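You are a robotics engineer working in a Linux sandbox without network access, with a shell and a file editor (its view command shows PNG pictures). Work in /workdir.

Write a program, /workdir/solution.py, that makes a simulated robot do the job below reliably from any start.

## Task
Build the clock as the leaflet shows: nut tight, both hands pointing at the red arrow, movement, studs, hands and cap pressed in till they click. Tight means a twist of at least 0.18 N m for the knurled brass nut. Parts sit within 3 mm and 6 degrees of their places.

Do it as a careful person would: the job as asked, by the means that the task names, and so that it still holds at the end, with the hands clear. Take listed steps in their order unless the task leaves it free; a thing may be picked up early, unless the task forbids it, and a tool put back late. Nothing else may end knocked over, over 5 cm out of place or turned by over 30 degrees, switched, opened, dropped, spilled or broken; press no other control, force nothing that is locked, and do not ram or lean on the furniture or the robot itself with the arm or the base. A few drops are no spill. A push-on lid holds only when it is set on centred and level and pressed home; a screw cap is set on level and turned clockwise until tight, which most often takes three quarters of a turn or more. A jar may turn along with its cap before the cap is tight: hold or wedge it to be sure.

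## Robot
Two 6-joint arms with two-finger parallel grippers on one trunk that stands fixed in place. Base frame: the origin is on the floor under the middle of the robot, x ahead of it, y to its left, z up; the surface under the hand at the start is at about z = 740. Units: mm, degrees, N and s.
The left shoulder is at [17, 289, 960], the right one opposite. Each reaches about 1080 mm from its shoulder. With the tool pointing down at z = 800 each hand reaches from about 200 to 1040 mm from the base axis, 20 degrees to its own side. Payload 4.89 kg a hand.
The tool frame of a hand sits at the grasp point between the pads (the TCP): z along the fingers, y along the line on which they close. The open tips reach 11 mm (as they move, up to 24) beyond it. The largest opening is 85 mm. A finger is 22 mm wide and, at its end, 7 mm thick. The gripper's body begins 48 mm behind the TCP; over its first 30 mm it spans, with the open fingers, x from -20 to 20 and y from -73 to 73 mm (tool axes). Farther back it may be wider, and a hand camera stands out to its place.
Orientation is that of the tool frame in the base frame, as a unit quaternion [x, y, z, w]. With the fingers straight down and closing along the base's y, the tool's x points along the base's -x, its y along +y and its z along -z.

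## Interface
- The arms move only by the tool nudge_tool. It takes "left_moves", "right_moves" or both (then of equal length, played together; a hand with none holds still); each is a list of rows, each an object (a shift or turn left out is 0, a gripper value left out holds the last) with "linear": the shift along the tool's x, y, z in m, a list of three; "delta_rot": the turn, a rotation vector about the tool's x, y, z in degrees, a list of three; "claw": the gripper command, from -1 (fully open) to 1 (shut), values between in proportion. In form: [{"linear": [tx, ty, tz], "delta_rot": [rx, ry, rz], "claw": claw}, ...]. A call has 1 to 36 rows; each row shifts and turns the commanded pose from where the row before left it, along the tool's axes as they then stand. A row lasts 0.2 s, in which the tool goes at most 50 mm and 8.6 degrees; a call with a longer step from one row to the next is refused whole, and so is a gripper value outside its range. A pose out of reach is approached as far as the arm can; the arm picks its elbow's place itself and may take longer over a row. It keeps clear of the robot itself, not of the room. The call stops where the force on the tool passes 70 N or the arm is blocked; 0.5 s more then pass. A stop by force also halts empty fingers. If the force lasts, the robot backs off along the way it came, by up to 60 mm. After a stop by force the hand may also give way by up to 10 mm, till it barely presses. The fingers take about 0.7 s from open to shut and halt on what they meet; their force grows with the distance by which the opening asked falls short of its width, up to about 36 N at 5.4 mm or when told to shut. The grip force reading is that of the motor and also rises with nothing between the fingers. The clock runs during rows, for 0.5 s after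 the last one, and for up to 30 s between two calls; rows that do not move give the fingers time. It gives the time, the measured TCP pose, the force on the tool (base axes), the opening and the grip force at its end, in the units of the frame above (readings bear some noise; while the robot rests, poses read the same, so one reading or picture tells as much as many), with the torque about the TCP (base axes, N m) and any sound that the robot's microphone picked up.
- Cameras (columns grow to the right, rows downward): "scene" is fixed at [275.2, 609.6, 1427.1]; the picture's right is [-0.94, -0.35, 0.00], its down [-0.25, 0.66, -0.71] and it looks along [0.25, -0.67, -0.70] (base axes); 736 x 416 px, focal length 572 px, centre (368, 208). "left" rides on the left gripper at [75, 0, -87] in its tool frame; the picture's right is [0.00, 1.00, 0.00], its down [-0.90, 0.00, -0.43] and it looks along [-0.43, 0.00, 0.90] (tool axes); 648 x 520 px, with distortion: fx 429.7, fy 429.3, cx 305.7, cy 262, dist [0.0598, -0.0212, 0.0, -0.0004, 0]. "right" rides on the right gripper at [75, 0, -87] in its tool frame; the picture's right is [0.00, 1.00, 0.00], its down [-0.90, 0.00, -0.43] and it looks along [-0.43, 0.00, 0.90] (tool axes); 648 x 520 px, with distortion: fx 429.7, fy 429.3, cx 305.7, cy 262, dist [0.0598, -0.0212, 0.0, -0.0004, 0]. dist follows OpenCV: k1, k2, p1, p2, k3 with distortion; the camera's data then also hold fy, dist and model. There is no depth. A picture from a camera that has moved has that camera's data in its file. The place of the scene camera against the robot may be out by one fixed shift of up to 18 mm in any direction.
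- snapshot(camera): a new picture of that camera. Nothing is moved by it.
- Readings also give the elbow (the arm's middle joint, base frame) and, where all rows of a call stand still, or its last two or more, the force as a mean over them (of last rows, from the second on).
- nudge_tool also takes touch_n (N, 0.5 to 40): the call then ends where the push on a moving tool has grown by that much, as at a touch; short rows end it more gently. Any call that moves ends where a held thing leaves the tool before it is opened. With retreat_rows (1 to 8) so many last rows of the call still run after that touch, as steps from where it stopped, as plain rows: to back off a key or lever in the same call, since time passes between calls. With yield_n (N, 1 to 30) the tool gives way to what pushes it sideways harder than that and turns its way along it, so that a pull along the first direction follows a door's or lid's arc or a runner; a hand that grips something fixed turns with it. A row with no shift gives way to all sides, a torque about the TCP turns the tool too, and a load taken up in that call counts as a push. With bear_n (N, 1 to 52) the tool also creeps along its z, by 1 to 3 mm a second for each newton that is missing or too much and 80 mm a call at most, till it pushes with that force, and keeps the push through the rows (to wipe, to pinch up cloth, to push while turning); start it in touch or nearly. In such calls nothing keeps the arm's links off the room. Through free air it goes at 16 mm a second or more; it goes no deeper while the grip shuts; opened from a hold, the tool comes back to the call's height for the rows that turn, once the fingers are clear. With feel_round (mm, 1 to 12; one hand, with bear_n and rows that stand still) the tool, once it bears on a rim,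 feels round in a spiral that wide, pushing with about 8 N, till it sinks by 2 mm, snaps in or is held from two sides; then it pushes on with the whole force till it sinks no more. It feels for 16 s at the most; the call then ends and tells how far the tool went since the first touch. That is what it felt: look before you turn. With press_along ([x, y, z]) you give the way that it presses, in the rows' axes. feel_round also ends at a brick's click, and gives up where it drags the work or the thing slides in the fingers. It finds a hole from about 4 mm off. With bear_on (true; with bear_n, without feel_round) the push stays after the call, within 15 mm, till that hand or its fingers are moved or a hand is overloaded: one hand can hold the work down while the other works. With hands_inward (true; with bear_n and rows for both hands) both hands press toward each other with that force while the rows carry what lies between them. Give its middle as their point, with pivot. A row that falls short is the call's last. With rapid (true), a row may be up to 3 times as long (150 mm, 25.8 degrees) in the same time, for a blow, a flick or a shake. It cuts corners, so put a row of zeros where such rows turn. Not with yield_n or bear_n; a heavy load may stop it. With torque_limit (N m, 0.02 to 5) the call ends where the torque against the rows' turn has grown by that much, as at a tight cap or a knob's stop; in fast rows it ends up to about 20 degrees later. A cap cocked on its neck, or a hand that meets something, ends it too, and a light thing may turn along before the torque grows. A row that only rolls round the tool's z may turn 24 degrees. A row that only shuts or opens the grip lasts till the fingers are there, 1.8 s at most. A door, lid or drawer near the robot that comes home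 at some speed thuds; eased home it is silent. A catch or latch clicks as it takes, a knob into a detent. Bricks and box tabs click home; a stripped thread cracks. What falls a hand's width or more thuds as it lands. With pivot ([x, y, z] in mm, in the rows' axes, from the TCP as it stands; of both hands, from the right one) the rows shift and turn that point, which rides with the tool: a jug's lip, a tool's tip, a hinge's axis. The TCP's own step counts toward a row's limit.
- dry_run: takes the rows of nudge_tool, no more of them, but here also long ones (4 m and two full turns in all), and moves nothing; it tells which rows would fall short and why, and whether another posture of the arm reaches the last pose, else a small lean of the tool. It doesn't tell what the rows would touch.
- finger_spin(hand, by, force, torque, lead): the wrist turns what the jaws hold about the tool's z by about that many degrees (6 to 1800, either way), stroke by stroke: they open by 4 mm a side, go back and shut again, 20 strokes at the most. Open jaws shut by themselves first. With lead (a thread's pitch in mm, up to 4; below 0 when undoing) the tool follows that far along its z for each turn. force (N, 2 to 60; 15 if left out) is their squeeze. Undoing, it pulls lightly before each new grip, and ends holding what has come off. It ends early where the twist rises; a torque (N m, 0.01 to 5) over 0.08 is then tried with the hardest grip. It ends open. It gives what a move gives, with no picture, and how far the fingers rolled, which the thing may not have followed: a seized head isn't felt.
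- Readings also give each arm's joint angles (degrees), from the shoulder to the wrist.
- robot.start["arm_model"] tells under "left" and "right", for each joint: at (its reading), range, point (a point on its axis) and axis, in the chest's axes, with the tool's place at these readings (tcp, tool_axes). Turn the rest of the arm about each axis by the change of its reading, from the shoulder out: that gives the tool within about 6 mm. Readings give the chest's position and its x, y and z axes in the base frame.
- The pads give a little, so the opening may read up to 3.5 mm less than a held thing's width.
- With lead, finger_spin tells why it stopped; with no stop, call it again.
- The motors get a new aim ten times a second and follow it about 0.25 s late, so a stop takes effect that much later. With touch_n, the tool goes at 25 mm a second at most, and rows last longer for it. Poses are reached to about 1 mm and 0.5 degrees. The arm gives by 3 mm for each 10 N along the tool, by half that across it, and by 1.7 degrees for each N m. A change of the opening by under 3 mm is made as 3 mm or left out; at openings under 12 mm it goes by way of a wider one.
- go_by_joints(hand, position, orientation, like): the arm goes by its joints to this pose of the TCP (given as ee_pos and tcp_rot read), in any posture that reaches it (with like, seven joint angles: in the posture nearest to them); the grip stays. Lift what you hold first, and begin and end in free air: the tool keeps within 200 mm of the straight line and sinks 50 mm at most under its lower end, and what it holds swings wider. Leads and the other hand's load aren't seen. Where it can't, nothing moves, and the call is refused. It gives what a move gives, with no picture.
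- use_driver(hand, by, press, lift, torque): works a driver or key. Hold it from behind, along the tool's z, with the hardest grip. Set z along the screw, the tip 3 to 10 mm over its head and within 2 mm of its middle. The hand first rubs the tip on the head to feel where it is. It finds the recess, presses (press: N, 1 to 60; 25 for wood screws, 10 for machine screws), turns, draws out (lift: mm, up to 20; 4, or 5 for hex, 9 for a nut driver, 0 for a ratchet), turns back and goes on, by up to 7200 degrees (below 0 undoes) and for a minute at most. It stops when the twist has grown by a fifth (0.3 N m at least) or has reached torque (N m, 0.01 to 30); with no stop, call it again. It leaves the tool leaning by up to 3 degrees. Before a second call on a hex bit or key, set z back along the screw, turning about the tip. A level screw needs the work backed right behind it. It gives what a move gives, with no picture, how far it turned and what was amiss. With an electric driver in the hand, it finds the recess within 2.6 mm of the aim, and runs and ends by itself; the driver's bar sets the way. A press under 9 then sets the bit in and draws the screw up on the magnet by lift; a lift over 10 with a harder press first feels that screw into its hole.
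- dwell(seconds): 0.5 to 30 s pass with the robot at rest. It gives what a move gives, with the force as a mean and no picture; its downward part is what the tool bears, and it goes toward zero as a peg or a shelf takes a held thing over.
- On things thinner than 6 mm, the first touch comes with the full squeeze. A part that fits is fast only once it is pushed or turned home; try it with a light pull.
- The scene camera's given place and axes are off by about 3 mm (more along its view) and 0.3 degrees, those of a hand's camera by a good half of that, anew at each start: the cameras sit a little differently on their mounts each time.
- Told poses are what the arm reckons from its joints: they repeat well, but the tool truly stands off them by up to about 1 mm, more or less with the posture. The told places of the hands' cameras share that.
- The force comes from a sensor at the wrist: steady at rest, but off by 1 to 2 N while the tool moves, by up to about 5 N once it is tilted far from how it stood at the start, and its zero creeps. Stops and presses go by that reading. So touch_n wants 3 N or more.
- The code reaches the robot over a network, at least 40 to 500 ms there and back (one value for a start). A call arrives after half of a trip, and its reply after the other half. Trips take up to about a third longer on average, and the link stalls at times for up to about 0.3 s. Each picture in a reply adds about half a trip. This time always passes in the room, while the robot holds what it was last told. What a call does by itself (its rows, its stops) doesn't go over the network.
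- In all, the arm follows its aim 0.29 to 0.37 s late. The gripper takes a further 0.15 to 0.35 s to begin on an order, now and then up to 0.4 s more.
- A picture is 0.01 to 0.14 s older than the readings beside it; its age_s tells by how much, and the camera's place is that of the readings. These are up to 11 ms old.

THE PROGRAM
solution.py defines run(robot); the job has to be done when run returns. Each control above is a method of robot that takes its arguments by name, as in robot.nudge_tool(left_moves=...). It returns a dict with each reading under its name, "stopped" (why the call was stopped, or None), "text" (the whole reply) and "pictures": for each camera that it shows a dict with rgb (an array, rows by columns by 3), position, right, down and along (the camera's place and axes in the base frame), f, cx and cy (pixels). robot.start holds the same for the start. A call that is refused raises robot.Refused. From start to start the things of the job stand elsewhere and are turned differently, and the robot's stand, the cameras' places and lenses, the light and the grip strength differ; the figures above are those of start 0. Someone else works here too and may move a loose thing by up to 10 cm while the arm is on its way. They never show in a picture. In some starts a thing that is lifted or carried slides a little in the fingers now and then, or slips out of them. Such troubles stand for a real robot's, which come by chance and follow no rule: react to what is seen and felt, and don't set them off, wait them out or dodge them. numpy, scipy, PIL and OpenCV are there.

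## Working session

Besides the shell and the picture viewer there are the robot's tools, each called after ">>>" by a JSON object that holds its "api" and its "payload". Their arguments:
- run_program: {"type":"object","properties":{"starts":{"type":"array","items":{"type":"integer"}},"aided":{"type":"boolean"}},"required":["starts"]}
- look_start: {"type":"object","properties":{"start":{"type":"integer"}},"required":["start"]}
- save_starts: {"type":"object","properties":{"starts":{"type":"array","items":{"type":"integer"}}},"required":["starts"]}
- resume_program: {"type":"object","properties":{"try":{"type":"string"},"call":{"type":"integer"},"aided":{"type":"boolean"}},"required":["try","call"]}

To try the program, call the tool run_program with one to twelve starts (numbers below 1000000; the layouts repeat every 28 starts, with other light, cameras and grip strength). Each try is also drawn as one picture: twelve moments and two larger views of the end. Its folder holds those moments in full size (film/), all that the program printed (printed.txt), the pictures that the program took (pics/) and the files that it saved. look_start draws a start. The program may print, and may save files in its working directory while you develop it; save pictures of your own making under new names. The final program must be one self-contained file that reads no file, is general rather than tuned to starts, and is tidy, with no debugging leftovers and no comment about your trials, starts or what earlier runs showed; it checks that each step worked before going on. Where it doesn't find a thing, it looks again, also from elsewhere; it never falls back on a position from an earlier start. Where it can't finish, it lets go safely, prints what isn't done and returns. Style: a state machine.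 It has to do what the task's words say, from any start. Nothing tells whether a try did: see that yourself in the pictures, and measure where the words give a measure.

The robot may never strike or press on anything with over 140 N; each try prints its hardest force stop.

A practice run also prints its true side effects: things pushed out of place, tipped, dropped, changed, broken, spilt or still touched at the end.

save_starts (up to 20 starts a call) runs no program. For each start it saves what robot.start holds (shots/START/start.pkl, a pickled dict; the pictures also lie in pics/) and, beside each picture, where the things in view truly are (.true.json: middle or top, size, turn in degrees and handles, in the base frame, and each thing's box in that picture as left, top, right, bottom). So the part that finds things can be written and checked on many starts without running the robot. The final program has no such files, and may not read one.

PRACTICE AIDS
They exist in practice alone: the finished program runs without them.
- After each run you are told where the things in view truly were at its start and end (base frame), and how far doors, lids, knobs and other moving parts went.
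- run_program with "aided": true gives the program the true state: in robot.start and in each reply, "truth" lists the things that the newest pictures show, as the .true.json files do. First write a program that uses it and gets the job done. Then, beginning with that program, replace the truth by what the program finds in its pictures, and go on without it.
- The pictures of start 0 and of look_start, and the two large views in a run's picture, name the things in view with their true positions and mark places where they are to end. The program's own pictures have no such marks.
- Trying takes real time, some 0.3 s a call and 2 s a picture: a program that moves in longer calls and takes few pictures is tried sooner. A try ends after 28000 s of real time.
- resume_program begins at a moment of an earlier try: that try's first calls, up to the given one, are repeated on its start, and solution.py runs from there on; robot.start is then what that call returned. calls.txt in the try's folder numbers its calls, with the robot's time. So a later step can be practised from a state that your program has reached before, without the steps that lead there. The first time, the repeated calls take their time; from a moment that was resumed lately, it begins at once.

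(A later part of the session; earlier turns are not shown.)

```bash
cd /workdir; cat src/g_job.py
```

```text
# ---------------------------------------------------------------- the job

PARK = {"left": pose((400.0, 560.0, 1020.0), tool_axes(0)), "right": pose((330.0, -420.0, 1100.0), tool_axes(0))}
LOOKOUTS = ((400.0, 240.0, -15.0), (560.0, 240.0, -12.0), (710.0, 370.0, -5.0), (690.0, 165.0, -5.0))   # x, y, lean
THREAD_PITCH, TIGHT, AIMED_TWIST, SLOW_STROKES = 1.5, 0.18, 0.31, 5
PUSHES = (14.0, 21.0, 30.0)
EMPTY_GAP = 1.3
CLEAR_RISE = 55.0
TRIES_PER_STEP = 20


class State(Enum):
    SURVEY = auto()
    CALIBRATE = auto()
    CHOOSE = auto()
    LOOK = auto()
    PICK = auto()
    HAND_OVER = auto()
    SET_ASIDE = auto()
    DRAG = auto()
    SET_IN = auto()
    TIGHTEN = auto()
    CHECK = auto()
    PRESS = auto()
    INSPECT = auto()
    RECOVER = auto()
    FINISH = auto()
    DONE = auto()


class Job:
    """The state machine. Each state has a method of its name, which returns the next state."""

    def __init__(self, robot):
        self.rig, self.bench = Rig(robot), Bench()
        self.planner = Planner(self.rig, self.bench)
        self.uncalibrated = list(HANDS)
        self.surveys, self.tries = 0, dict.fromkeys(LEAFLET + [None], 0)
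        self.views, self.part, self.grasp = [], None, None
        self.hand, self.held, self.held_gap = HANDS[0], None, 0.0
        self.unchecked, self.clicks_before = False, 0
        self.faults = []

    def run(self):
        state = State.SURVEY
        while state is not State.DONE:
            if state in (State.CHOOSE, State.RECOVER):
                self.tries[self.step] += 1
                state = state if self.tries[self.step] <= TRIES_PER_STEP else State.FINISH
            try:
                state = getattr(self, state.name.lower())()
            except Trouble as trouble:
                print(f"{self.step or 'inspection'}: {trouble}")
                state = State.DONE if state is State.FINISH else State.RECOVER

    @property
    def step(self):
        return next((step for step in LEAFLET if step not in self.bench.done), None)

    @property
    def clicked(self):
        return self.rig.clicks > self.clicks_before

    # ------------------------------------------------------------ finding things

    def survey(self):
        """Both hands look over their halves of the table, from other places each time."""
        outward = (0.0, -35.0, 25.0)[self.surveys % 3]
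        self.surveys += 1
        self.views = []
        self.park(self.hand, OTHER[self.hand])
        for x, y, lean in LOOKOUTS:
            axes = tool_axes(0, lean)
            self.rig.travel({hand: pose((x, SIDE[hand] * (y + outward), 1130.0) - axes @ CAMERA_PLACE, axes)
                             for hand in HANDS}, self.bench.solids(), gap=FULL_GAP)
            self.views += [self.rig.snapshot(hand) for hand in HANDS]
        self.go("right", pose((590.0, 0.0, 1040.0), tool_axes(0, -12)))
        self.views.append(self.rig.snapshot("right"))
        self.find_dial(self.views)
        if self.uncalibrated:
            return State.CALIBRATE
        self.views += self.look_at_dial()
        self.bench.take_stock(self.views)
        return State.CHOOSE

    def calibrate(self):
        """Measures how each hand's camera sits on its mount, from the dial's holes."""
        top = carry(self.bench.dial, DIAL_HEIGHT * Z)
        while self.uncalibrated:
            hand, views = self.uncalibrated[-1], []
            outward = self.rig.arms[hand].outward(top) / 2
            for yaw, lean, distance in ((-45, 0, 250), (0, 18, 230), (45, 0, 250)):
                axes = tool_axes(outward + yaw, lean)
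                self.go(hand, pose(top - axes @ (distance * CAMERA_AXIS + CAMERA_PLACE), axes))
                views.append(self.rig.snapshot(hand))
            self.find_dial(views)
            fix = mount_error(self.bench.dial, views)
            if fix is None:
                raise Trouble(f"the {hand} camera doesn't show the dial's holes well")
            self.rig.mount[self.uncalibrated.pop()] = fix
            self.views += views
        for view in self.views:
            view.correct(self.rig.mount[view.hand])
        self.find_dial(self.views[-6:])
        self.bench.take_stock(self.views)
        return State.CHOOSE

    def choose(self):
        """Settles which hand goes for which part. One that isn't in sight may have fallen into its seat."""
        if self.step is None:
            return State.INSPECT
        if not self.unchecked:
            self.grasp = self.planner.errand(self.step)
            stuck = (part for part in self.bench.loose
                     if part.kind is self.step.kind and (self.bench.lies_free(part) or not part.examined))
            self.part = self.grasp.part if self.grasp else next(stuck, None)
            if self.part is not None:
                self.hand = self.grasp.hand if self.grasp else nearer_hand(self.part.middle)
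                return State.DRAG if self.part.examined and not self.grasp else State.LOOK
            if self.tries[self.step] <= 2:
                raise Trouble("none is in sight that can be grasped")
        return State.TIGHTEN if self.step.kind is NUT else State.PRESS

    def look(self):
        """Takes two close pictures of the part, and plans the grasp anew from them."""
        hand, part = self.hand, self.part
        self.views = []
        for slant in (42.0, 8.0):
            tool = self.planner.viewpoint(hand, part, slant)
            if tool is not None:
                self.go(hand, tool, FULL_GAP)
                self.views.append(self.rig.snapshot(hand))
        found = self.bench.look_closer(part, self.views) if self.views else part
        if found is None:
            raise Trouble(f"the {part.kind.name} isn't where it was seen")
        self.bench.refresh(found, self.views)
        if len(self.bench.misses_of(found)) % 4 == 3 and self.bench.lies_free(found):
            self.part = found
            return State.DRAG
        grasp = self.planner.grasp(hand, self.step, found)
        if not (grasp and self.grasp) or grasp.cost > self.grasp.cost + 15 or self.bench.topmost(found) is not found:
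            return State.CHOOSE
        self.grasp = grasp
        return State.PICK

    # ------------------------------------------------------------ moving parts

    def pick(self):
        """Checks from just above that the part is still there, grasps it and lifts it."""
        hand, grasp, rig = self.hand, self.grasp, self.rig
        self.go(hand, shifted(grasp.tool, STAND_OFF * Z), grasp.opening)
        part = self.bench.adjust(grasp.part, self.views + [rig.snapshot(hand)])
        self.bench.misses.append(grasp.part)
        if part.misfit > GOOD_FIT + 0.1 and len(self.bench.misses_of(grasp.part)) < 3:
            raise Trouble(f"the {part.kind.name} doesn't lie as it was seen")
        tool = part.pose @ inverse(grasp.part.pose) @ grasp.tool
        grasp.part.tried = tool[:3, 1]
        rig.slide(hand, shifted(tool, 30 * Z))
        if grasp.depth:
            short = rig.touch(hand, shifted(tool, -grasp.depth * Z), 3.5, 2.5) - grasp.depth
        else:
            short = rig.touch(hand, tool)
        any_hold = grasp.use is Use.SET_ASIDE
        if short > (8 if any_hold else 2.5):
            raise Trouble(f"the fingers met something {short:.0f} mm too early")
        growth = tip_reach(grasp.width) - tip_reach(grasp.opening)      # the tips reach lower as they close
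        if rig.readings["stopped"] and (growth > 1.5 or not grasp.depth):
            rig.rise(hand, max(0.8, growth))
        narrowest, widest = (EMPTY_GAP, grasp.opening - 1) if any_hold else (grasp.width - 3.6, grasp.width + 2.5)
        if not narrowest < rig.grip(hand, 0.0) < widest:
            raise Trouble(f"the fingers closed to {rig.gap(hand):.0f} mm, not to {grasp.width:.0f} mm")
        self.bench.taken = self.bench.misses.pop()
        self.bench.loose.remove(grasp.part)
        self.held, self.held_gap = held_by(rig.tool(hand), part), rig.gap(hand)
        rig.rise(hand, STAND_OFF)
        self.check_hold()
        return {Use.SET_IN: State.SET_IN, Use.PASS_ON: State.HAND_OVER, Use.SET_ASIDE: State.SET_ASIDE}[grasp.use]

    def hand_over(self):
        """The other hand takes the part by its top, so that it can set it in from above."""
        giver, taker, kind, rig = self.hand, OTHER[self.hand], self.held.kind, self.rig
        meeting = self.planner.meeting(giver, self.step, self.held)
        if meeting is None:
            return State.SET_ASIDE
        giving, taking = meeting
        planned = Part(kind, giving @ self.held.pose)
        self.go(giver, giving)
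        rig.travel({taker: shifted(taking, 110 * planned.axis)}, self.bench.solids(), gap=kind.width + 16)
        rig.slide(taker, shifted(taking, STAND_OFF * planned.axis))
        self.check_hold()
        part = self.held_part_in(rig.snapshot(taker))
        short = rig.touch(taker, part.pose @ inverse(planned.pose) @ taking, 6.0)
        if short > 2.5 or not -3.6 < rig.grip(taker, 0.0) - kind.width < 2.5:
            rig.grip(taker, kind.width + 16)
            rig.slide(taker, shifted(taking, 110 * planned.axis))
            raise Trouble("the other hand didn't get hold of it")
        rig.grip(giver, self.held_gap + 14)
        self.hand, self.held, self.held_gap = taker, held_by(rig.tool(taker), part), rig.gap(taker)
        rig.slide(taker, shifted(rig.aim[taker], 40 * planned.axis), 20.0)
        rig.follow({hand: straight(rig.aim[hand], rig.aim[hand] @ pose(-45 * Z)) for hand in HANDS})
        self.park(giver)
        self.check_hold()
        return State.SET_IN

    def set_aside(self):
        """Puts the held part down on a free spot, where it is easier to get at."""
        hand, rig = self.hand, self.rig
        tool = self.planner.free_spot(hand, self.held)
        self.go(hand, shifted(tool, 40 * Z))
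        self.check_hold()
        rig.touch(hand, shifted(tool, -6 * Z), 4.0, 4.0)
        part = Part(self.held.kind, rig.tool(hand) @ self.held.pose)
        on_edge = part.kind in FLAT_KINDS and 50 < part.tilt < 130
        if on_edge:
            # It is tipped, so that it falls flat.
            tips = carry(rig.aim[hand], tip_reach(self.held_gap) * Z)
            rig.slide(hand, moved_by(rig.aim[hand], tips, np.r_[10 * Z, 35 * unit(np.cross(part.axis, Z))]))
        self.bench.loose.append(part)
        self.let_go()
        return State.SURVEY if on_edge else State.CHOOSE

    def drag(self):
        """Draws a part that can't be grasped where it lies into the open, with the finger tips on its top."""
        hand, rig = self.hand, self.rig
        self.bench.misses.append(self.part)
        tool, way = self.planner.dragging(hand, self.part)
        self.go(hand, shifted(tool, STAND_OFF * Z), 0.0)
        rig.slide(hand, shifted(tool, 25 * Z))
        rig.touch(hand, shifted(tool, -(self.part.kind.middle + 3) * Z), 4.0, 2.5)
        if rig.readings["stopped"]:
            bearing_down = shifted(rig.aim[hand], -4 * ARM_GIVE * Z)
            rig.slide(hand, bearing_down)
            rig.slide(hand, shifted(bearing_down, way), 5.0, touch_n=10.0)
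        rig.rise(hand, CLEAR_RISE)
        return State.SURVEY

    def set_in(self):
        """Lowers the held part into its seat, and pushes it home if it is one that clicks."""
        hand, step, rig = self.hand, self.step, self.rig
        kind, self.clicks_before = step.kind, rig.clicks
        for width in (2.0, 3.5, 5.0):
            seat = self.sight_seat()
            if seat is None:
                return State.SET_ASIDE
            above = shifted(seat, (step.entry + 8) * Z)
            rig.follow({hand: straight(rig.aim[hand], above, 20.0) + [above]})
            self.check_hold()
            proud = max(0.0, tip_reach(kind.width) - self.held.pose[2, 3]) if kind is WASHER else 0.0
            goal = shifted(seat, (BUSH_TOP - NUT.seat if kind is NUT else proud) * Z)
            rig.touch(hand, shifted(goal, -6 * Z), 7.0, 2.5)
            self.check_hold()
            if kind in (HOUR, MINUTE):
                self.aim_blade(self.held_part_in(rig.snapshot(hand)))
            if 2.5 < rig.height_over(hand, goal) < step.entry + 5:
                rig.feel_in(hand, PUSHES[1] if kind.clicks else 9.0, width)
            if kind is NUT and rig.height_over(hand, goal) < -4:
                # Upside down, the nut slides over its thread; passing it on turns it over.
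                rig.rise(hand, step.entry + 25)
                self.held = self.held.turned_over()
                return State.HAND_OVER
            if kind.clicks and rig.height_over(hand, goal) < 4:
                self.push_home()
            if self.clicked or rig.height_over(hand, goal) < 3.5:
                self.unchecked = True
                self.let_go()
                return State.TIGHTEN if kind is NUT else State.CHECK
            rig.rise(hand, step.entry + 10)
        raise Trouble("it doesn't go into its seat")

    def tighten(self):
        """Runs the nut down its thread stroke by stroke, and then turns it on while reading the twist."""
        rig = self.rig
        left = self.feel_top()
        if not -2 < left < BUSH_TOP - NUT.seat + 3:
            self.unchecked = False
            raise Trouble("it isn't on its thread")
        hand = self.hand
        rig.rise(hand, 3.0)
        for _ in range(16):
            ahead = self.take_nut(left)
            before, pushed = rig.tool(hand)[2, 3], rig.aim[hand] @ pose(1.5 * Z)
            stroke = [pushed] * 2 + screwed(pushed, ahead, THREAD_PITCH * (left > 1))
            stiff = rig.follow({hand: stroke}, torque_limit=0.12)
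            left -= before - rig.tool(hand)[2, 3]
            if stiff and left > 3.5:
                rig.follow({hand: screwed(rig.aim[hand], rig.arms[hand].roll_range(rig.angles(hand))[0])})
            elif stiff and self.twist_nut():
                self.let_go()
                return State.PRESS
        raise Trouble("it doesn't get tight")

    # ------------------------------------------------------------ checking

    def check(self):
        """A part is done if it has clicked, where it should, and shows in its seat. A loose blade is aimed again."""
        step, view = self.step, self.rig.snapshot(self.hand)
        self.locate_dial(view)
        part = self.bench.in_seat(step, [view])
        if part is not None and (self.clicked or not step.kind.clicks):
            return self.accept()
        if part is not None and step.kind in (HOUR, MINUTE) and abs(self.bench.askew(part)) > 2.5:
            self.rig.touch(self.hand, shifted(self.rig.aim[self.hand], (2 - CLEAR_RISE) * Z))
            self.rig.grip(self.hand, 0.0)
            self.aim_blade(part)
            self.let_go()
        return State.PRESS

    def press(self):
        """Feels with the finger tips how high the part sits, and presses one that clicks home."""
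        step, rig = self.step, self.rig
        high = self.feel_top()
        if step.kind.clicks and -2 < high < min(step.entry, 8.0) - 1:
            before = rig.tool(self.hand)
            self.clicks_before = rig.clicks
            self.push_home()
            high += rig.height_over(self.hand, before)
        rig.rise(self.hand, CLEAR_RISE)
        if not -min(2.5, step.kind.middle) < high < 1.5:
            self.unchecked = False
            raise Trouble(f"the finger tips find its seat {high:+.0f} mm off its height")
        return self.accept()

    def inspect(self):
        """Looks the finished clock over; studs or a cap that are missing are set in again."""
        views = self.look_at_dial()
        for step in LEAFLET:
            if step.kind.pin or step.kind is CAP:
                if self.bench.in_seat(step, views) is None:
                    self.bench.done.remove(step)
                    self.unchecked = True
                    return State.CHOOSE
        for kind in (HOUR, MINUTE):
            askew = abs(self.bench.askew(self.bench.fit_seat(Step(kind), views)))
            if askew > 6:
                self.faults.append(f"the {kind.name} is {askew:.0f} degrees off the arrow")
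        return State.FINISH

    def recover(self):
        """Gets the hands clear, puts down what is still held, and starts over from a new survey."""
        self.get_clear()
        return State.SURVEY

    def finish(self):
        """Leaves the hands empty and clear of the clock, and tells what isn't done."""
        missing = [str(step) for step in LEAFLET if step not in self.bench.done] + self.faults
        print("Not done: " + ", ".join(missing) if missing else "The clock is built.")
        self.get_clear()
        self.park(*HANDS)
        return State.DONE

    # ------------------------------------------------------------ shared moves

    def park(self, *hands):
        for hand in hands:
            if row_count(self.rig.aim[hand], PARK[hand]) > 0.5:
                self.rig.travel({hand: PARK[hand]}, self.bench.solids())

    def go(self, hand, goal, gap=None):
        """Takes a hand to a pose through free air, once the other one is out of the way."""
        self.park(OTHER[hand])
        self.rig.travel({hand: goal}, self.bench.solids(), self.held.points if self.held else [0 * Z], gap)

    def get_clear(self):
        """Raises the hands. A held part is set aside, or left on the spindle, where it might lift the clock."""
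        rig = self.rig
        self.held_gap = rig.gap(self.hand)
        if self.held is not None:
            part = Part(self.held.kind, rig.tool(self.hand) @ self.held.pose)
            if self.held_gap < EMPTY_GAP or part.kind is not MOVEMENT and self.bench.at_spindle(part):
                self.held = None
            elif part.kind in FLAT_KINDS and self.held_gap < part.kind.top + 1.5 and abs(self.held.axis[1]) < 0.5:
                # It has tipped between the pads, which now hold it by its faces.
                self.held = Part(part.kind, moved_by(self.held.pose, self.held.middle, np.r_[0, 0, 0, 90 * X]))
        for hand in HANDS:
            rig.forget_aim(hand)
            if rig.aim[hand][2, 3] < TRAVEL_HEIGHT - 10:
                if self.held is None and rig.squeeze(hand) > 3:
                    rig.grip(hand, rig.gap(hand) + 8)
                rig.rise(hand, min(60.0, TRAVEL_HEIGHT - rig.aim[hand][2, 3]))
        if self.held is not None:
            self.set_aside()

    def check_hold(self):
        if self.rig.gap(self.hand) < EMPTY_GAP:
            raise Trouble("it slipped out of the fingers")
        if abs(self.rig.gap(self.hand) - self.held_gap) > 1.5:
            raise Trouble("it has shifted in the fingers")

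    def let_go(self):
        self.rig.grip(self.hand, max(self.rig.gap(self.hand), self.held.kind.width if self.held else 0) + 10)
        self.held = None
        self.rig.rise(self.hand, CLEAR_RISE)

    def accept(self):
        seat = self.step.seat(self.bench.dial)
        self.bench.loose = [part for part in self.bench.loose if np.linalg.norm(part.pose[:3, 3] - seat[:3, 3]) > 6]
        self.bench.done.append(self.step)
        self.unchecked = False
        return State.CHOOSE

    def find_dial(self, views):
        dial = find_dial(views, self.bench.filled, self.bench.dial)
        if dial is None:
            raise Trouble("the dial isn't in sight")
        self.bench.dial = dial

    def look_at_dial(self):
        """Takes pictures of the whole dial from two sides, and finds it anew in them."""
        top, views = carry(self.bench.dial, DIAL_HEIGHT * Z), []
        hand = nearer_hand(top)
        for yaw in (-40, 40):
            axes = tool_axes(self.rig.arms[hand].outward(top) / 2 + yaw)
            self.go(hand, pose(top - axes @ (280 * CAMERA_AXIS + CAMERA_PLACE), axes), FULL_GAP)
            views.append(self.rig.snapshot(hand))
        self.find_dial(views)
        return views

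    def locate_dial(self, view):
        """Corrects the dial's pose from a close view, and tells whether it shows there."""
        for slack in (3.0, 7.0):
            dial = refine_dial(self.bench.dial, [view], self.bench.filled, slack)
            if dial is not None:
                self.bench.dial = dial
                return True
        return False

    def held_part_in(self, view):
        """The held part where the view shows it, as it may have slid or turned in the fingers."""
        tool = self.rig.tool(self.hand)
        part = Part(self.held.kind, tool @ self.held.pose)
        fingers = [carry(tool, piece) for piece in finger_pieces(self.rig.gap(self.hand))]
        return self.bench.fit_held(part, view, tool, [] if view.hand == self.hand else fingers)

    def sight_seat(self):
        """From over the seat, measures the dial and the held part; gives the tool's pose for seating it."""
        hand, step, rig = self.hand, self.step, self.rig
        for height in (HOVER, HOVER + 15, HOVER + 60):
            planned = self.planner.seat(hand, step, self.held, (step.kind.width + 10,))
            if planned is None:
                return None
            aside = 45 * planned[:3, 1] * np.sign(-planned[0, 1] or 1) if step.kind in (NUT, MINUTE) else 0 * Z
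            self.go(hand, shifted(planned, (step.entry + height) * Z + aside))
            self.check_hold()
            view = rig.snapshot(hand)
            if self.locate_dial(view):
                self.held = Part(step.kind, inverse(view.tool) @ self.held_part_in(view).pose)
                seat = seating(step, self.bench.dial, self.held, planned)
                if row_count(planned, seat) < 3:
                    return seat
        raise Trouble("the dial isn't where it was")

    def push_home(self):
        """Pushes harder and harder, till the part clicks."""
        for force in PUSHES:
            if not self.clicked:
                self.rig.push(self.hand, force)

    def aim_blade(self, part):
        """Turns a clock hand that is held on the spindle till it points at the arrow."""
        hand, rig, askew = self.hand, self.rig, self.bench.askew(part)
        if abs(askew) > 1.5:
            rig.slide(hand, moved_by(rig.aim[hand], part.pose[:3, 3], np.r_[0, 0, 0, -askew * Z]))

    def feel_top(self):
        """How far over its proper height the finger tips meet the top of the step's part."""
        step, rig = self.step, self.rig
        self.hand, tool = self.planner.pressing(step, self.hand)
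        self.go(self.hand, shifted(tool, 50 * Z), step.kind.straddle)
        before = self.bench.dial
        self.locate_dial(rig.snapshot(self.hand))
        tool = self.bench.dial @ inverse(before) @ tool
        rig.slide(self.hand, shifted(tool, 25 * Z))
        return rig.touch(self.hand, shifted(tool, -4 * Z), 4.0) - 4

    def take_nut(self, left):
        """Winds the open hand back and grips the nut, which has so far left to go; gives the roll ahead."""
        hand, rig = self.hand, self.rig
        rig.grip(hand, NUT.width + 10)
        level = NUT.seat + max(left, 0.0) + 2.5 + tip_reach(NUT.width)
        start = pose(carry(self.bench.dial, level * Z), frame(-Z, rig.aim[hand][:3, 0]))
        back, ahead = rig.arms[hand].roll_range(rig.angles(hand))
        rig.follow({hand: straight(rig.aim[hand], start, 10.0) + screwed(start, back)})
        if abs(rig.grip(hand, 0.0) - NUT.width) > 3.6:
            raise Trouble("the fingers don't find the nut")
        return ahead - back

    def twist_nut(self):
        """Turns the seated nut on in small steps, bearing down so that the dial holds; tells whether it is tight.

        In a weak grip the pads slip on the knurl, and take the nut only a little farther with each stroke.
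        """
        hand, rig, twists = self.hand, self.rig, []
        for _ in range(SLOW_STROKES):
            self.take_nut(0.0)
            rig.slide(hand, rig.aim[hand] @ pose(2.5 * Z))
            for _ in range(12):
                rig.follow({hand: [rig.aim[hand] @ pose(angle / 72 * Z, turn(Z, angle)) for angle in (2, 4, 6, 6)]})
                twists.append(rig.twist(hand))
                if twists[-1] > AIMED_TWIST:
                    return True
            if np.median(twists[-6:]) < TIGHT / 2:
                return False
        return max(twists) > TIGHT


def run(robot):
    Job(robot).run()
```

```bash
cd /workdir; ls runs/052_start203/pics | grep png | sed -n 25,80p | tr '\n' ' '; cat mont.py; cat runs/052_start203/pics/$(ls runs/052_start203/pics | grep json | sed -n 40p)
```

```text
064_left.png 066_left.png 074_left.png 080_left.png 084_right.png 086_right.png 089_right.png 096_right.png 102_right.png 104_right.png 106_right.png 109_right.png 118_left.png 119_right.png 121_left.png 122_right.png 124_left.png 125_right.png 127_left.png 128_right.png 132_right.png 134_right.png 136_right.png 139_right.png 141_right.png 143_right.png 152_left.png 153_right.png 155_left.png 156_right.png 158_left.png 159_right.png 161_left.png 162_right.png 166_right.png 168_right.png 170_right.png 173_right.png 179_left.png 180_right.png 182_left.png 183_right.png 186_left.png 187_right.png 189_left.png 190_right.png 193_right.png 195_right.png 197_right.png 200_right.png 206_left.png 207_right.png 209_left.png 210_right.png 212_left.png 213_right.png import sys,cv2,numpy as np
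def mont(ims,cols,out,scale=1):
    h=max(i.shape[0] for i in ims);w=max(i.shape[1] for i in ims)
    rows=(len(ims)+cols-1)//cols
    M=np.zeros((rows*h,cols*w,3),np.uint8)
    for k,i in enumerate(ims):
        M[k//cols*h:k//cols*h+i.shape[0],k%cols*w:k%cols*w+i.shape[1]]=i
    if scale!=1: M=cv2.resize(M,None,fx=scale,fy=scale,interpolation=cv2.INTER_CUBIC if scale>1 else cv2.INTER_AREA)
    cv2.imwrite(out,M)
if __name__=='__main__':
    mont([cv2.imread(f) for f in sys.argv[4:]],int(sys.argv[2]),sys.argv[1],float(sys.argv[3]))
{"position": [562.1, -205.5, 1129.4], "right": [0.0018, 1.0, 0.0013], "down": [0.9742, -0.002, 0.2256], "along": [0.2256, 0.0009, -0.9742], "f": 429.7, "cx": 305.7, "cy": 262.0, "fy": 429.3, "dist": [0.0598, -0.0212, 0.0, -0.0004, 0], "model": "radial", "age_s": 0.048}
```

```bash
cd /workdir; cat src/f_plans.py
```

```text
# ---------------------------------------------------------------- grasps and other plans

PITCHES = (0, 10, -10, 20, -20)
HOVER, STAND_OFF, LOOK_HEIGHT = 32.0, 45.0, 175.0
TABLE_MIDDLE, FARTHEST_ACROSS, LEFT_END = (560.0, 0.0), 330.0, 400.0
WRIST_HEIGHT = 240.0
WRIST_ROOM = {"left": (-260.0, 600.0), "right": (-400.0, 330.0)}    # in y, between the parked arm and the wall


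class Use(Enum):
    SET_IN = auto()
    PASS_ON = auto()
    SET_ASIDE = auto()


@dataclass
class Grasp:
    use: Use
    tool: np.ndarray
    width: float
    cost: float
    depth: float = 0.0      # so much lower the finger tips feel for what the part lies on
    opening: float = 0.0
    hand: str = None
    part: Part = None


def nearer_hand(place):
    return "left" if place[1] > 0 else "right"


def tool_at(tips, approach, closing, width):
    """The tool's pose when its finger tips hold this width on either side of a point."""
    return pose(tips - approach * tip_reach(width), np.column_stack([np.cross(closing, approach), closing, approach]))


def tool_on_top(part, closing, pitch, level, width, corner=7.0):
    """The tool along the part's axis, or pitched with the tips' low corner so far beside it, down to a level."""
    approach = turn(closing, pitch) @ -part.axis
    across = np.cross(closing, approach)
    low = -np.sign(across @ part.axis) * across if pitch else 0 * X
    tips = carry(part.pose, level * Z) + corner * (low - (low @ part.axis) * part.axis) - FINGER_HALF_WIDTH * low
    return tool_at(tips, approach, closing, width)


def closings(part):
    """The level lines on which the fingers may close on a part."""
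    if part.kind in (HOUR, MINUTE):
        return [part.pose[:3, 1], -part.pose[:3, 1]]
    if 15 < part.tilt < 165:
        return [sign * unit(np.cross(part.axis, Z)) for sign in (1, -1)]
    return list(carry(pose(axes=part.pose[:3, :3]), [heading(a) for a in range(0, 360, 15)]))


def span(points, line):
    """The middle and the width of the points along a line."""
    along = points @ line
    return (along.max() + along.min()) / 2, along.max() - along.min()


def setting_grasps(part):
    """Grasps from the part's top, with which it can go straight into the clock unless it leans on something."""
    kind = part.kind
    use, detour = (Use.SET_ASIDE, 40) if part.tilt > 6 and not kind.pin else (Use.SET_IN, 0)
    pitches = (0,) if kind in (WASHER, NUT) else PITCHES if part.tilt < 15 else PITCHES + (30, -30)
    for closing, pitch, (rank, level) in itertools.product(closings(part), pitches, enumerate(kind.tips)):
        tool = tool_on_top(part, closing, pitch, level, kind.width)
        if angle_between(tool[:3, 2], -Z) < 34:
            for offset in (0,) if pitch else (0, 4, -4):
                cost = detour + 0.3 * abs(pitch) + 0.6 * abs(offset) + 8 * rank
                yield Grasp(use, tool @ pose(offset * X), kind.width, cost, 4.0 * (kind.top - level < 3.5))


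def passing_grasps(part):
    """Grasps by the foot of a part that lies or stands on its head, which leave its top to the other hand."""
    kind = part.kind
    if kind.handle is None:
        return
    if 75 < part.tilt < 122:
        closing = unit(np.cross(Z, part.axis))
        approach = np.cross(closing, part.axis)
        width = kind.pin or span(part.pieces[0], closing)[1]
        depth = part.middle[2] - part.points[:, 2].min() - 1.5
        for share in (1.0, 0.7):
            tips = carry(part.pose, (kind.handle - FINGER_HALF_WIDTH) * Z) + share * depth * approach
            yield Grasp(Use.PASS_ON, tool_at(tips, approach, closing, width), width, 18 - 3 * share)
    elif part.tilt > 165:
        width = kind.pin or kind.width
        for closing, offset in itertools.product(closings(part), (0, 5, -5)):
            tool = tool_at(carry(part.pose, kind.handle * Z), part.axis, closing, width)
            yield Grasp(Use.PASS_ON, tool @ pose(offset * X), width, 15 + 0.4 * abs(offset))


def shifting_grasps(part):
    """Grasps from straight above, good only for putting the part down elsewhere."""
    square = closings(part)
    if part.kind in (HOUR, MINUTE):
        square = [sign * np.cross(Z, heading(bearing(part.pose[:3, 0]))) for sign in (1, -1)]
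    lines = [(unit(closing * (1, 1, 0)), part.pieces[0], 0) for closing in square]
    if 15 < part.tilt < 165 and part.kind is not MOVEMENT:
        lines += [(turn(Z, angle) @ square[0], part.points, 12 if angle % 90 else 2)
                  for angle in range(0, 360, 15) if angle % 180]
    for (closing, points, skew_cost), offset, rise in itertools.product(lines, (0, 4, -4, 8, -8), (1.5, 4, 9, 14)):
        centre, width = span(points, closing)
        tips = part.middle + closing * (centre - part.middle @ closing)
        tips[2] = part.pieces[0][:, 2].min() + rise
        if tips[2] < part.middle[2] - 1:
            tool = tool_at(tips, -Z, closing, width) @ pose(offset * X)
            yield Grasp(Use.SET_ASIDE, tool, width, 40 + 0.5 * abs(offset) + rise + skew_cost)
    if part.kind in (HOUR, MINUTE):
        _, length = span(part.kind.pieces[1], X)
        for (closing, *_), along in itertools.product(lines[:2], np.arange(22, length, 7)):
            _, width = span(part.pieces[1], closing)
            tool = tool_at(carry(part.pose, (along, 0, 1.0)), -Z, closing, width)
            yield Grasp(Use.SET_ASIDE, tool, width, 40 + along / 3, 4.0)


def room(tool, gaps, solids):
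    """The least room beside the fingers at these openings, or -1 if they touch something."""
    points = carry(tool, np.vstack([gripper_points(round(gap)) for gap in gaps]))
    return clearance(points + 5 * Z, solids, 5.0) if clearance(points, solids, 1.0) > 0.45 else -1.0


def crowding(tool):
    """Grows as the fingers or the camera reach out over the things at the table's left end."""
    outermost = np.vstack([block((-FINGER_HALF_WIDTH, FINGER_HALF_WIDTH), (-50, 50), (0,)), CAMERA_PLACE])
    return max(0.0, carry(tool, outermost)[:, 1].max() - LEFT_END) / 4


def held_by(tool, part):
    """The part in tool axes, as the pads centre and square it."""
    held = Part(part.kind, inverse(tool) @ part.pose)
    if abs(held.axis[1]) > 0.5:
        return held
    axes = frame(held.axis * (1, 0, 1), held.pose[:3, 0])
    return Part(part.kind, pose(held.middle * (1, 0, 1) - axes[:, 2] * part.kind.middle, axes))


def seating(step, dial, held, tool):
    """The pose nearest to the tool's that has the held part in its seat."""
    seat = step.seat(dial)
    if not step.kind.keyed:
        seat = pose(seat[:3, 3], frame(Z, (tool @ held.pose)[:3, 0]))
    return seat @ inverse(held.pose)


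class Planner:
    """Works out poses for the hands from what is known of the table."""

    def __init__(self, rig, bench):
        self.rig, self.bench = rig, bench

    def awkwardness(self, hand, tool):
        """Grows with the wrist's turn from where it is and from the middle of its range, and as it leaves its room."""
        outward = heading(self.rig.arms[hand].outward(tool[:3, 3]))
        turning = angle_between(tool[:3, 0], self.rig.aim[hand][:3, 0]) + angle_between(tool[:3, 0], -outward)
        wrist = carry(tool, -WRIST_HEIGHT * Z)[1]
        return turning / 120 + abs(wrist - np.clip(wrist, *WRIST_ROOM[hand])) / 2

    def best(self, hand, options, rise):
        """Of (cost, tool) options, the cheapest that the hand reaches, there and so much higher."""
        for _, tool in sorted(options, key=lambda option: option[0] + self.awkwardness(hand, option[1])):
            if self.rig.arms[hand].reaches(tool, shifted(tool, rise * Z)):
                return tool
        return None

    def viewpoint(self, hand, part, slant):
        """A pose from which the camera looks down on the part at this slant, with little in between."""
        solids, options = self.bench.solids([part]), []
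        near = part.middle + block((-6, 6), (-6, 6), (-4, 2))
        # How a stray clock hand leans shows only from its side.
        blade = part.pose[:3, 0] * (part.kind in (HOUR, MINUTE) and not self.bench.on_rest(part))
        for yaw in range(0, 360, 20):
            eye = part.middle + LOOK_HEIGHT * (Z - np.tan(np.radians(slant)) * heading(yaw))
            tool = pose(eye - tool_axes(yaw) @ CAMERA_PLACE, tool_axes(yaw))
            if clearance(carry(tool, gripper_points(FULL_GAP)), solids, 15.0) >= 15:
                hidden = np.any([solid.crossed(eye, near) for solid in solids
                                 if solid.clearance(near, 50.0) < 50] + [near[:, 0] < 0], axis=0)
                options.append((5 * hidden.mean() + 4 * (blade @ heading(yaw)) ** 2, tool))
        return self.best(hand, options, 20.0)

    def seat(self, hand, step, held, gaps=()):
        """The tool's pose with the held part in its seat; with gaps, one that leaves the fingers room."""
        solids, options = self.bench.solids() if gaps else [], []
        for spin in (0,) if step.kind.keyed else range(0, 360, 15):
            tool = step.seat(self.bench.dial) @ pose(axes=turn(Z, spin)) @ inverse(held.pose)
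            spare = clearance(carry(shifted(tool, 8 * Z), gripper_points(round(max(gaps)))), solids, 7.0) if gaps else 7
            options.append((7 - spare, tool))
        return self.best(hand, options, 65.0)

    def taking(self, hand, step, part, giver):
        """How the hand takes a part by its top from the giver's tool, so that it can set it in."""
        kind, across = part.kind, unit(np.cross(part.axis, giver[:3, 1]))
        level = kind.tips[0] if kind.handle is None else max(kind.tips[0], kind.handle + 3.5)
        for pitch in PITCHES:
            options = []
            for roll in (0, 180) + ((25, -25, 155, -155) if kind.keyed else ()):
                tool = tool_on_top(part, turn(part.axis, roll) @ across, pitch, level, kind.width)
                angles = self.rig.arms[hand].solve(tool)
                if angles is not None and self.rig.arms[hand].reaches(shifted(tool, STAND_OFF * part.axis)):
                    options.append((abs(angles[5]) + 60 * bool(roll % 180), tool))
            for _, tool in sorted(options, key=lambda option: option[0]):
                if self.seat(hand, step, held_by(tool, part)) is not None:
                    return tool
        return None

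    def meeting(self, hand, step, held):
        """The poses of the giving and the taking tool: in a V for a lying part, else face to face."""
        side = SIDE[hand]
        if abs(held.axis[2]) < 0.5:
            place, axes = np.array([520.0, 0.0, 860.0]), frame(-side * Y - Z, side * Y - Z)
        else:
            place, axes = np.array([520.0, -40 * side, 915.0]), frame(heading(-40 * side) - 0.18 * Z, -Z)
        giver = pose(place - axes @ held.middle, axes)
        taker = self.taking(OTHER[hand], step, Part(held.kind, giver @ held.pose), giver)
        return (giver, taker) if taker is not None and self.rig.arms[hand].reaches(giver) else None

    def grasp(self, hand, step, part):
        """The best grasp on a loose part for this step; on a part of another kind, one for setting it aside."""
        solids = [solid for solid in self.bench.solids([part]) if solid.clearance(part.points, 140.0) < 140]
        grasps = list(shifting_grasps(part))
        if step.kind is part.kind:
            grasps += list(setting_grasps(part)) + list(passing_grasps(part))
        misses = self.bench.misses_of(part)     # after a miss it is tried in other ways
        tried = [miss.tried for miss in misses if miss.tried is not None]
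        margins = (5.0, 3.5, 2.0) + ((12.0,) if len(misses) % 2 else ())
        for grasp in grasps:
            grasp.cost += self.awkwardness(hand, grasp.tool) + crowding(grasp.tool)
            grasp.cost += 10 * max([(line @ grasp.tool[:3, 1]) ** 2 for line in tried], default=0)
            if len(misses) % 2 and grasp.use is Use.SET_ASIDE:
                grasp.depth = 12.0
            elif len(misses) % 2:
                grasp.cost += 60
        best, leads_on = None, {}
        for grasp in sorted(grasps, key=lambda grasp: grasp.cost):
            if best is not None and grasp.cost >= best.cost:
                break
            widest = max(grasp.width, part.kind.width - 5 if grasp.use is Use.PASS_ON and part.tilt < 165 else 0)
            spare, margin = max((min(room(grasp.tool, (widest + 2 * margin, grasp.width), solids), margin), margin)
                                for margin in margins)
            grasp.opening = widest + 2 * margin
            grasp.cost += 0.3 * (5 - spare) ** 2 + 30 * max(0.0, 1.5 - spare)
            if spare < 0.5 or best is not None and grasp.cost >= best.cost:
                continue
            held = held_by(grasp.tool, part)
            key = (grasp.use, *held.pose[:3, (0, 2) if part.kind.keyed else (2,)].round(2).ravel())
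            if leads_on.get(key, True) and self.rig.arms[hand].reaches(grasp.tool, shifted(grasp.tool, 60 * Z)):
                if key not in leads_on and grasp.use is not Use.SET_ASIDE:
                    follow_up = self.seat if grasp.use is Use.SET_IN else self.meeting
                    leads_on[key] = follow_up(hand, step, held) is not None
                if leads_on.get(key, True):
                    best, grasp.hand, grasp.part = grasp, hand, part
        return best

    def fetching(self, step, part):
        """The best grasp of either hand on the part."""
        near = nearer_hand(part.middle)
        grasps = [self.grasp(near, step, part)]
        poor = grasps[0] is None or grasps[0].cost > (20 if grasps[0].use is Use.PASS_ON else 8)
        if poor and abs(part.middle[1]) < FARTHEST_ACROSS:
            grasps.append(self.grasp(OTHER[near], step, part))
        return min(filter(None, grasps), key=lambda grasp: grasp.cost + 4 * (grasp.hand != near), default=None)

    def errand(self, step):
        """The grasp on the part to go for next: one for the step, or one that is in the way."""
        bench = self.bench
        wanted = sorted((part for part in bench.loose if part.kind is step.kind),
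                        key=lambda part: (part.tilt > 15, level_distance(part.middle, bench.dial[:3, 3])))
        grasps = []
        for part in list(filter(bench.on_dial, bench.loose)) or map(bench.topmost, wanted):
            grasps.append(self.fetching(step, part))
            if grasps[-1] is not None and grasps[-1].use is not Use.SET_ASIDE and grasps[-1].cost < 35:
                return grasps[-1]
        if not any(grasps):
            grasps = [self.fetching(step, other) for other in bench.loose for part in wanted
                      if other is not part and level_distance(other.middle, part.middle) < other.kind.size + 35]
        return min(filter(None, grasps), key=lambda grasp: grasp.cost, default=None)

    def dragging(self, hand, part):
        """The tool's pose with the shut finger tips on top of a part, and the shift that draws it into the open."""
        solids, points = self.bench.solids([part]), part.points
        beside = [solid for solid in solids if solid.high[2] > points[:, 2].min() + 3]
        top = np.r_[part.middle[:2], part.pieces[0][:, 2].max()]

        def drawback(way):
            spare = sum(min(solid.clearance(points + share * way, 60.0) for solid in beside) for share in (0.2, 0.5, 1))
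            return 0.4 * level_distance(top + way, TABLE_MIDDLE) - spare

        for way in sorted((40 * heading(a) for a in range(0, 360, 20)), key=drawback)[:6]:
            options = []
            for yaw, lean, offset in itertools.product(range(0, 360, 30), (0, 20), (0, 7, -7)):
                tool = pose(top, tool_axes(yaw, lean)) @ pose((offset, 0, -tip_reach(0)))
                raised = shifted(tool, 4 * Z * bool(lean))
                if all(room(shifted(raised, share * way), (0,), solids) > 0 for share in (0, 0.5, 1)):
                    options.append((lean / 4 + abs(offset) / 3 + crowding(tool), tool))
            tool = self.best(hand, options, 60.0)
            if tool is not None:
                return tool, way
        raise Trouble(f"the fingers can't get at the {part.kind.name}")

    def pressing(self, step, first_hand):
        """The hand and the tool's pose at which the finger tips rest on top of the step's part in its seat."""
        part = Part(step.kind, step.seat(self.bench.dial))
        for pitch, hand in itertools.product(PITCHES, (first_hand, OTHER[first_hand])):
            tools = [tool_on_top(part, closing, pitch, step.kind.top, step.kind.straddle, 0.0)
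                     for closing in closings(part)]
            tool = self.best(hand, [(0.0, tool) for tool in tools], 50.0)
            if tool is not None:
                return hand, tool
        raise Trouble("no hand reaches its seat")

    def free_spot(self, hand, held):
        """The tool's pose that sets the held part on bare table, clear of all else and in reach of both hands."""
        solids, start = self.bench.solids(), self.rig.aim[hand][:3, 3]
        places = sorted(block(range(400, 801, 20), range(-340, 341, 20), (TABLE,)),
                        key=lambda place: level_distance(place, start) + 0.5 * level_distance(place, TABLE_MIDDLE))
        for spare, place in itertools.product((45.0, 28.0), places):
            radius = held.kind.size + spare
            clear = all(solid.clearance(place[None], radius) >= radius for solid in solids)
            if clear and self.bench.is_bare(place, radius):
                options, outward = [], heading(self.rig.arms[hand].outward(place))
                for yaw in range(0, 360, 15):
                    axes = tool_axes(yaw)
                    part = Part(held.kind, pose(axes=axes) @ held.pose)
                    lowest = min(part.points[:, 2].min(), -tip_reach(self.rig.gap(hand)))
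                    way = 1 if part.tilt > 75 else -1
                    options.append((-4 * way * part.axis @ outward,
                                    pose(place - part.middle * (1, 1, 0) - lowest * Z, axes)))
                tool = self.best(hand, options, 60.0)
                if tool is not None:
                    return tool
        raise Trouble("there is no free spot on the table")
```

```bash
cd /workdir/runs/052_start203/pics; python3 /workdir/mont.py /workdir/v/m.png 4 0.62 102_right.png 104_right.png 106_right.png 109_right.png 132_right.png 136_right.png 139_right.png 141_right.png 143_right.png 153_right.png 156_right.png 159_right.png
```

```text
(no output)
```

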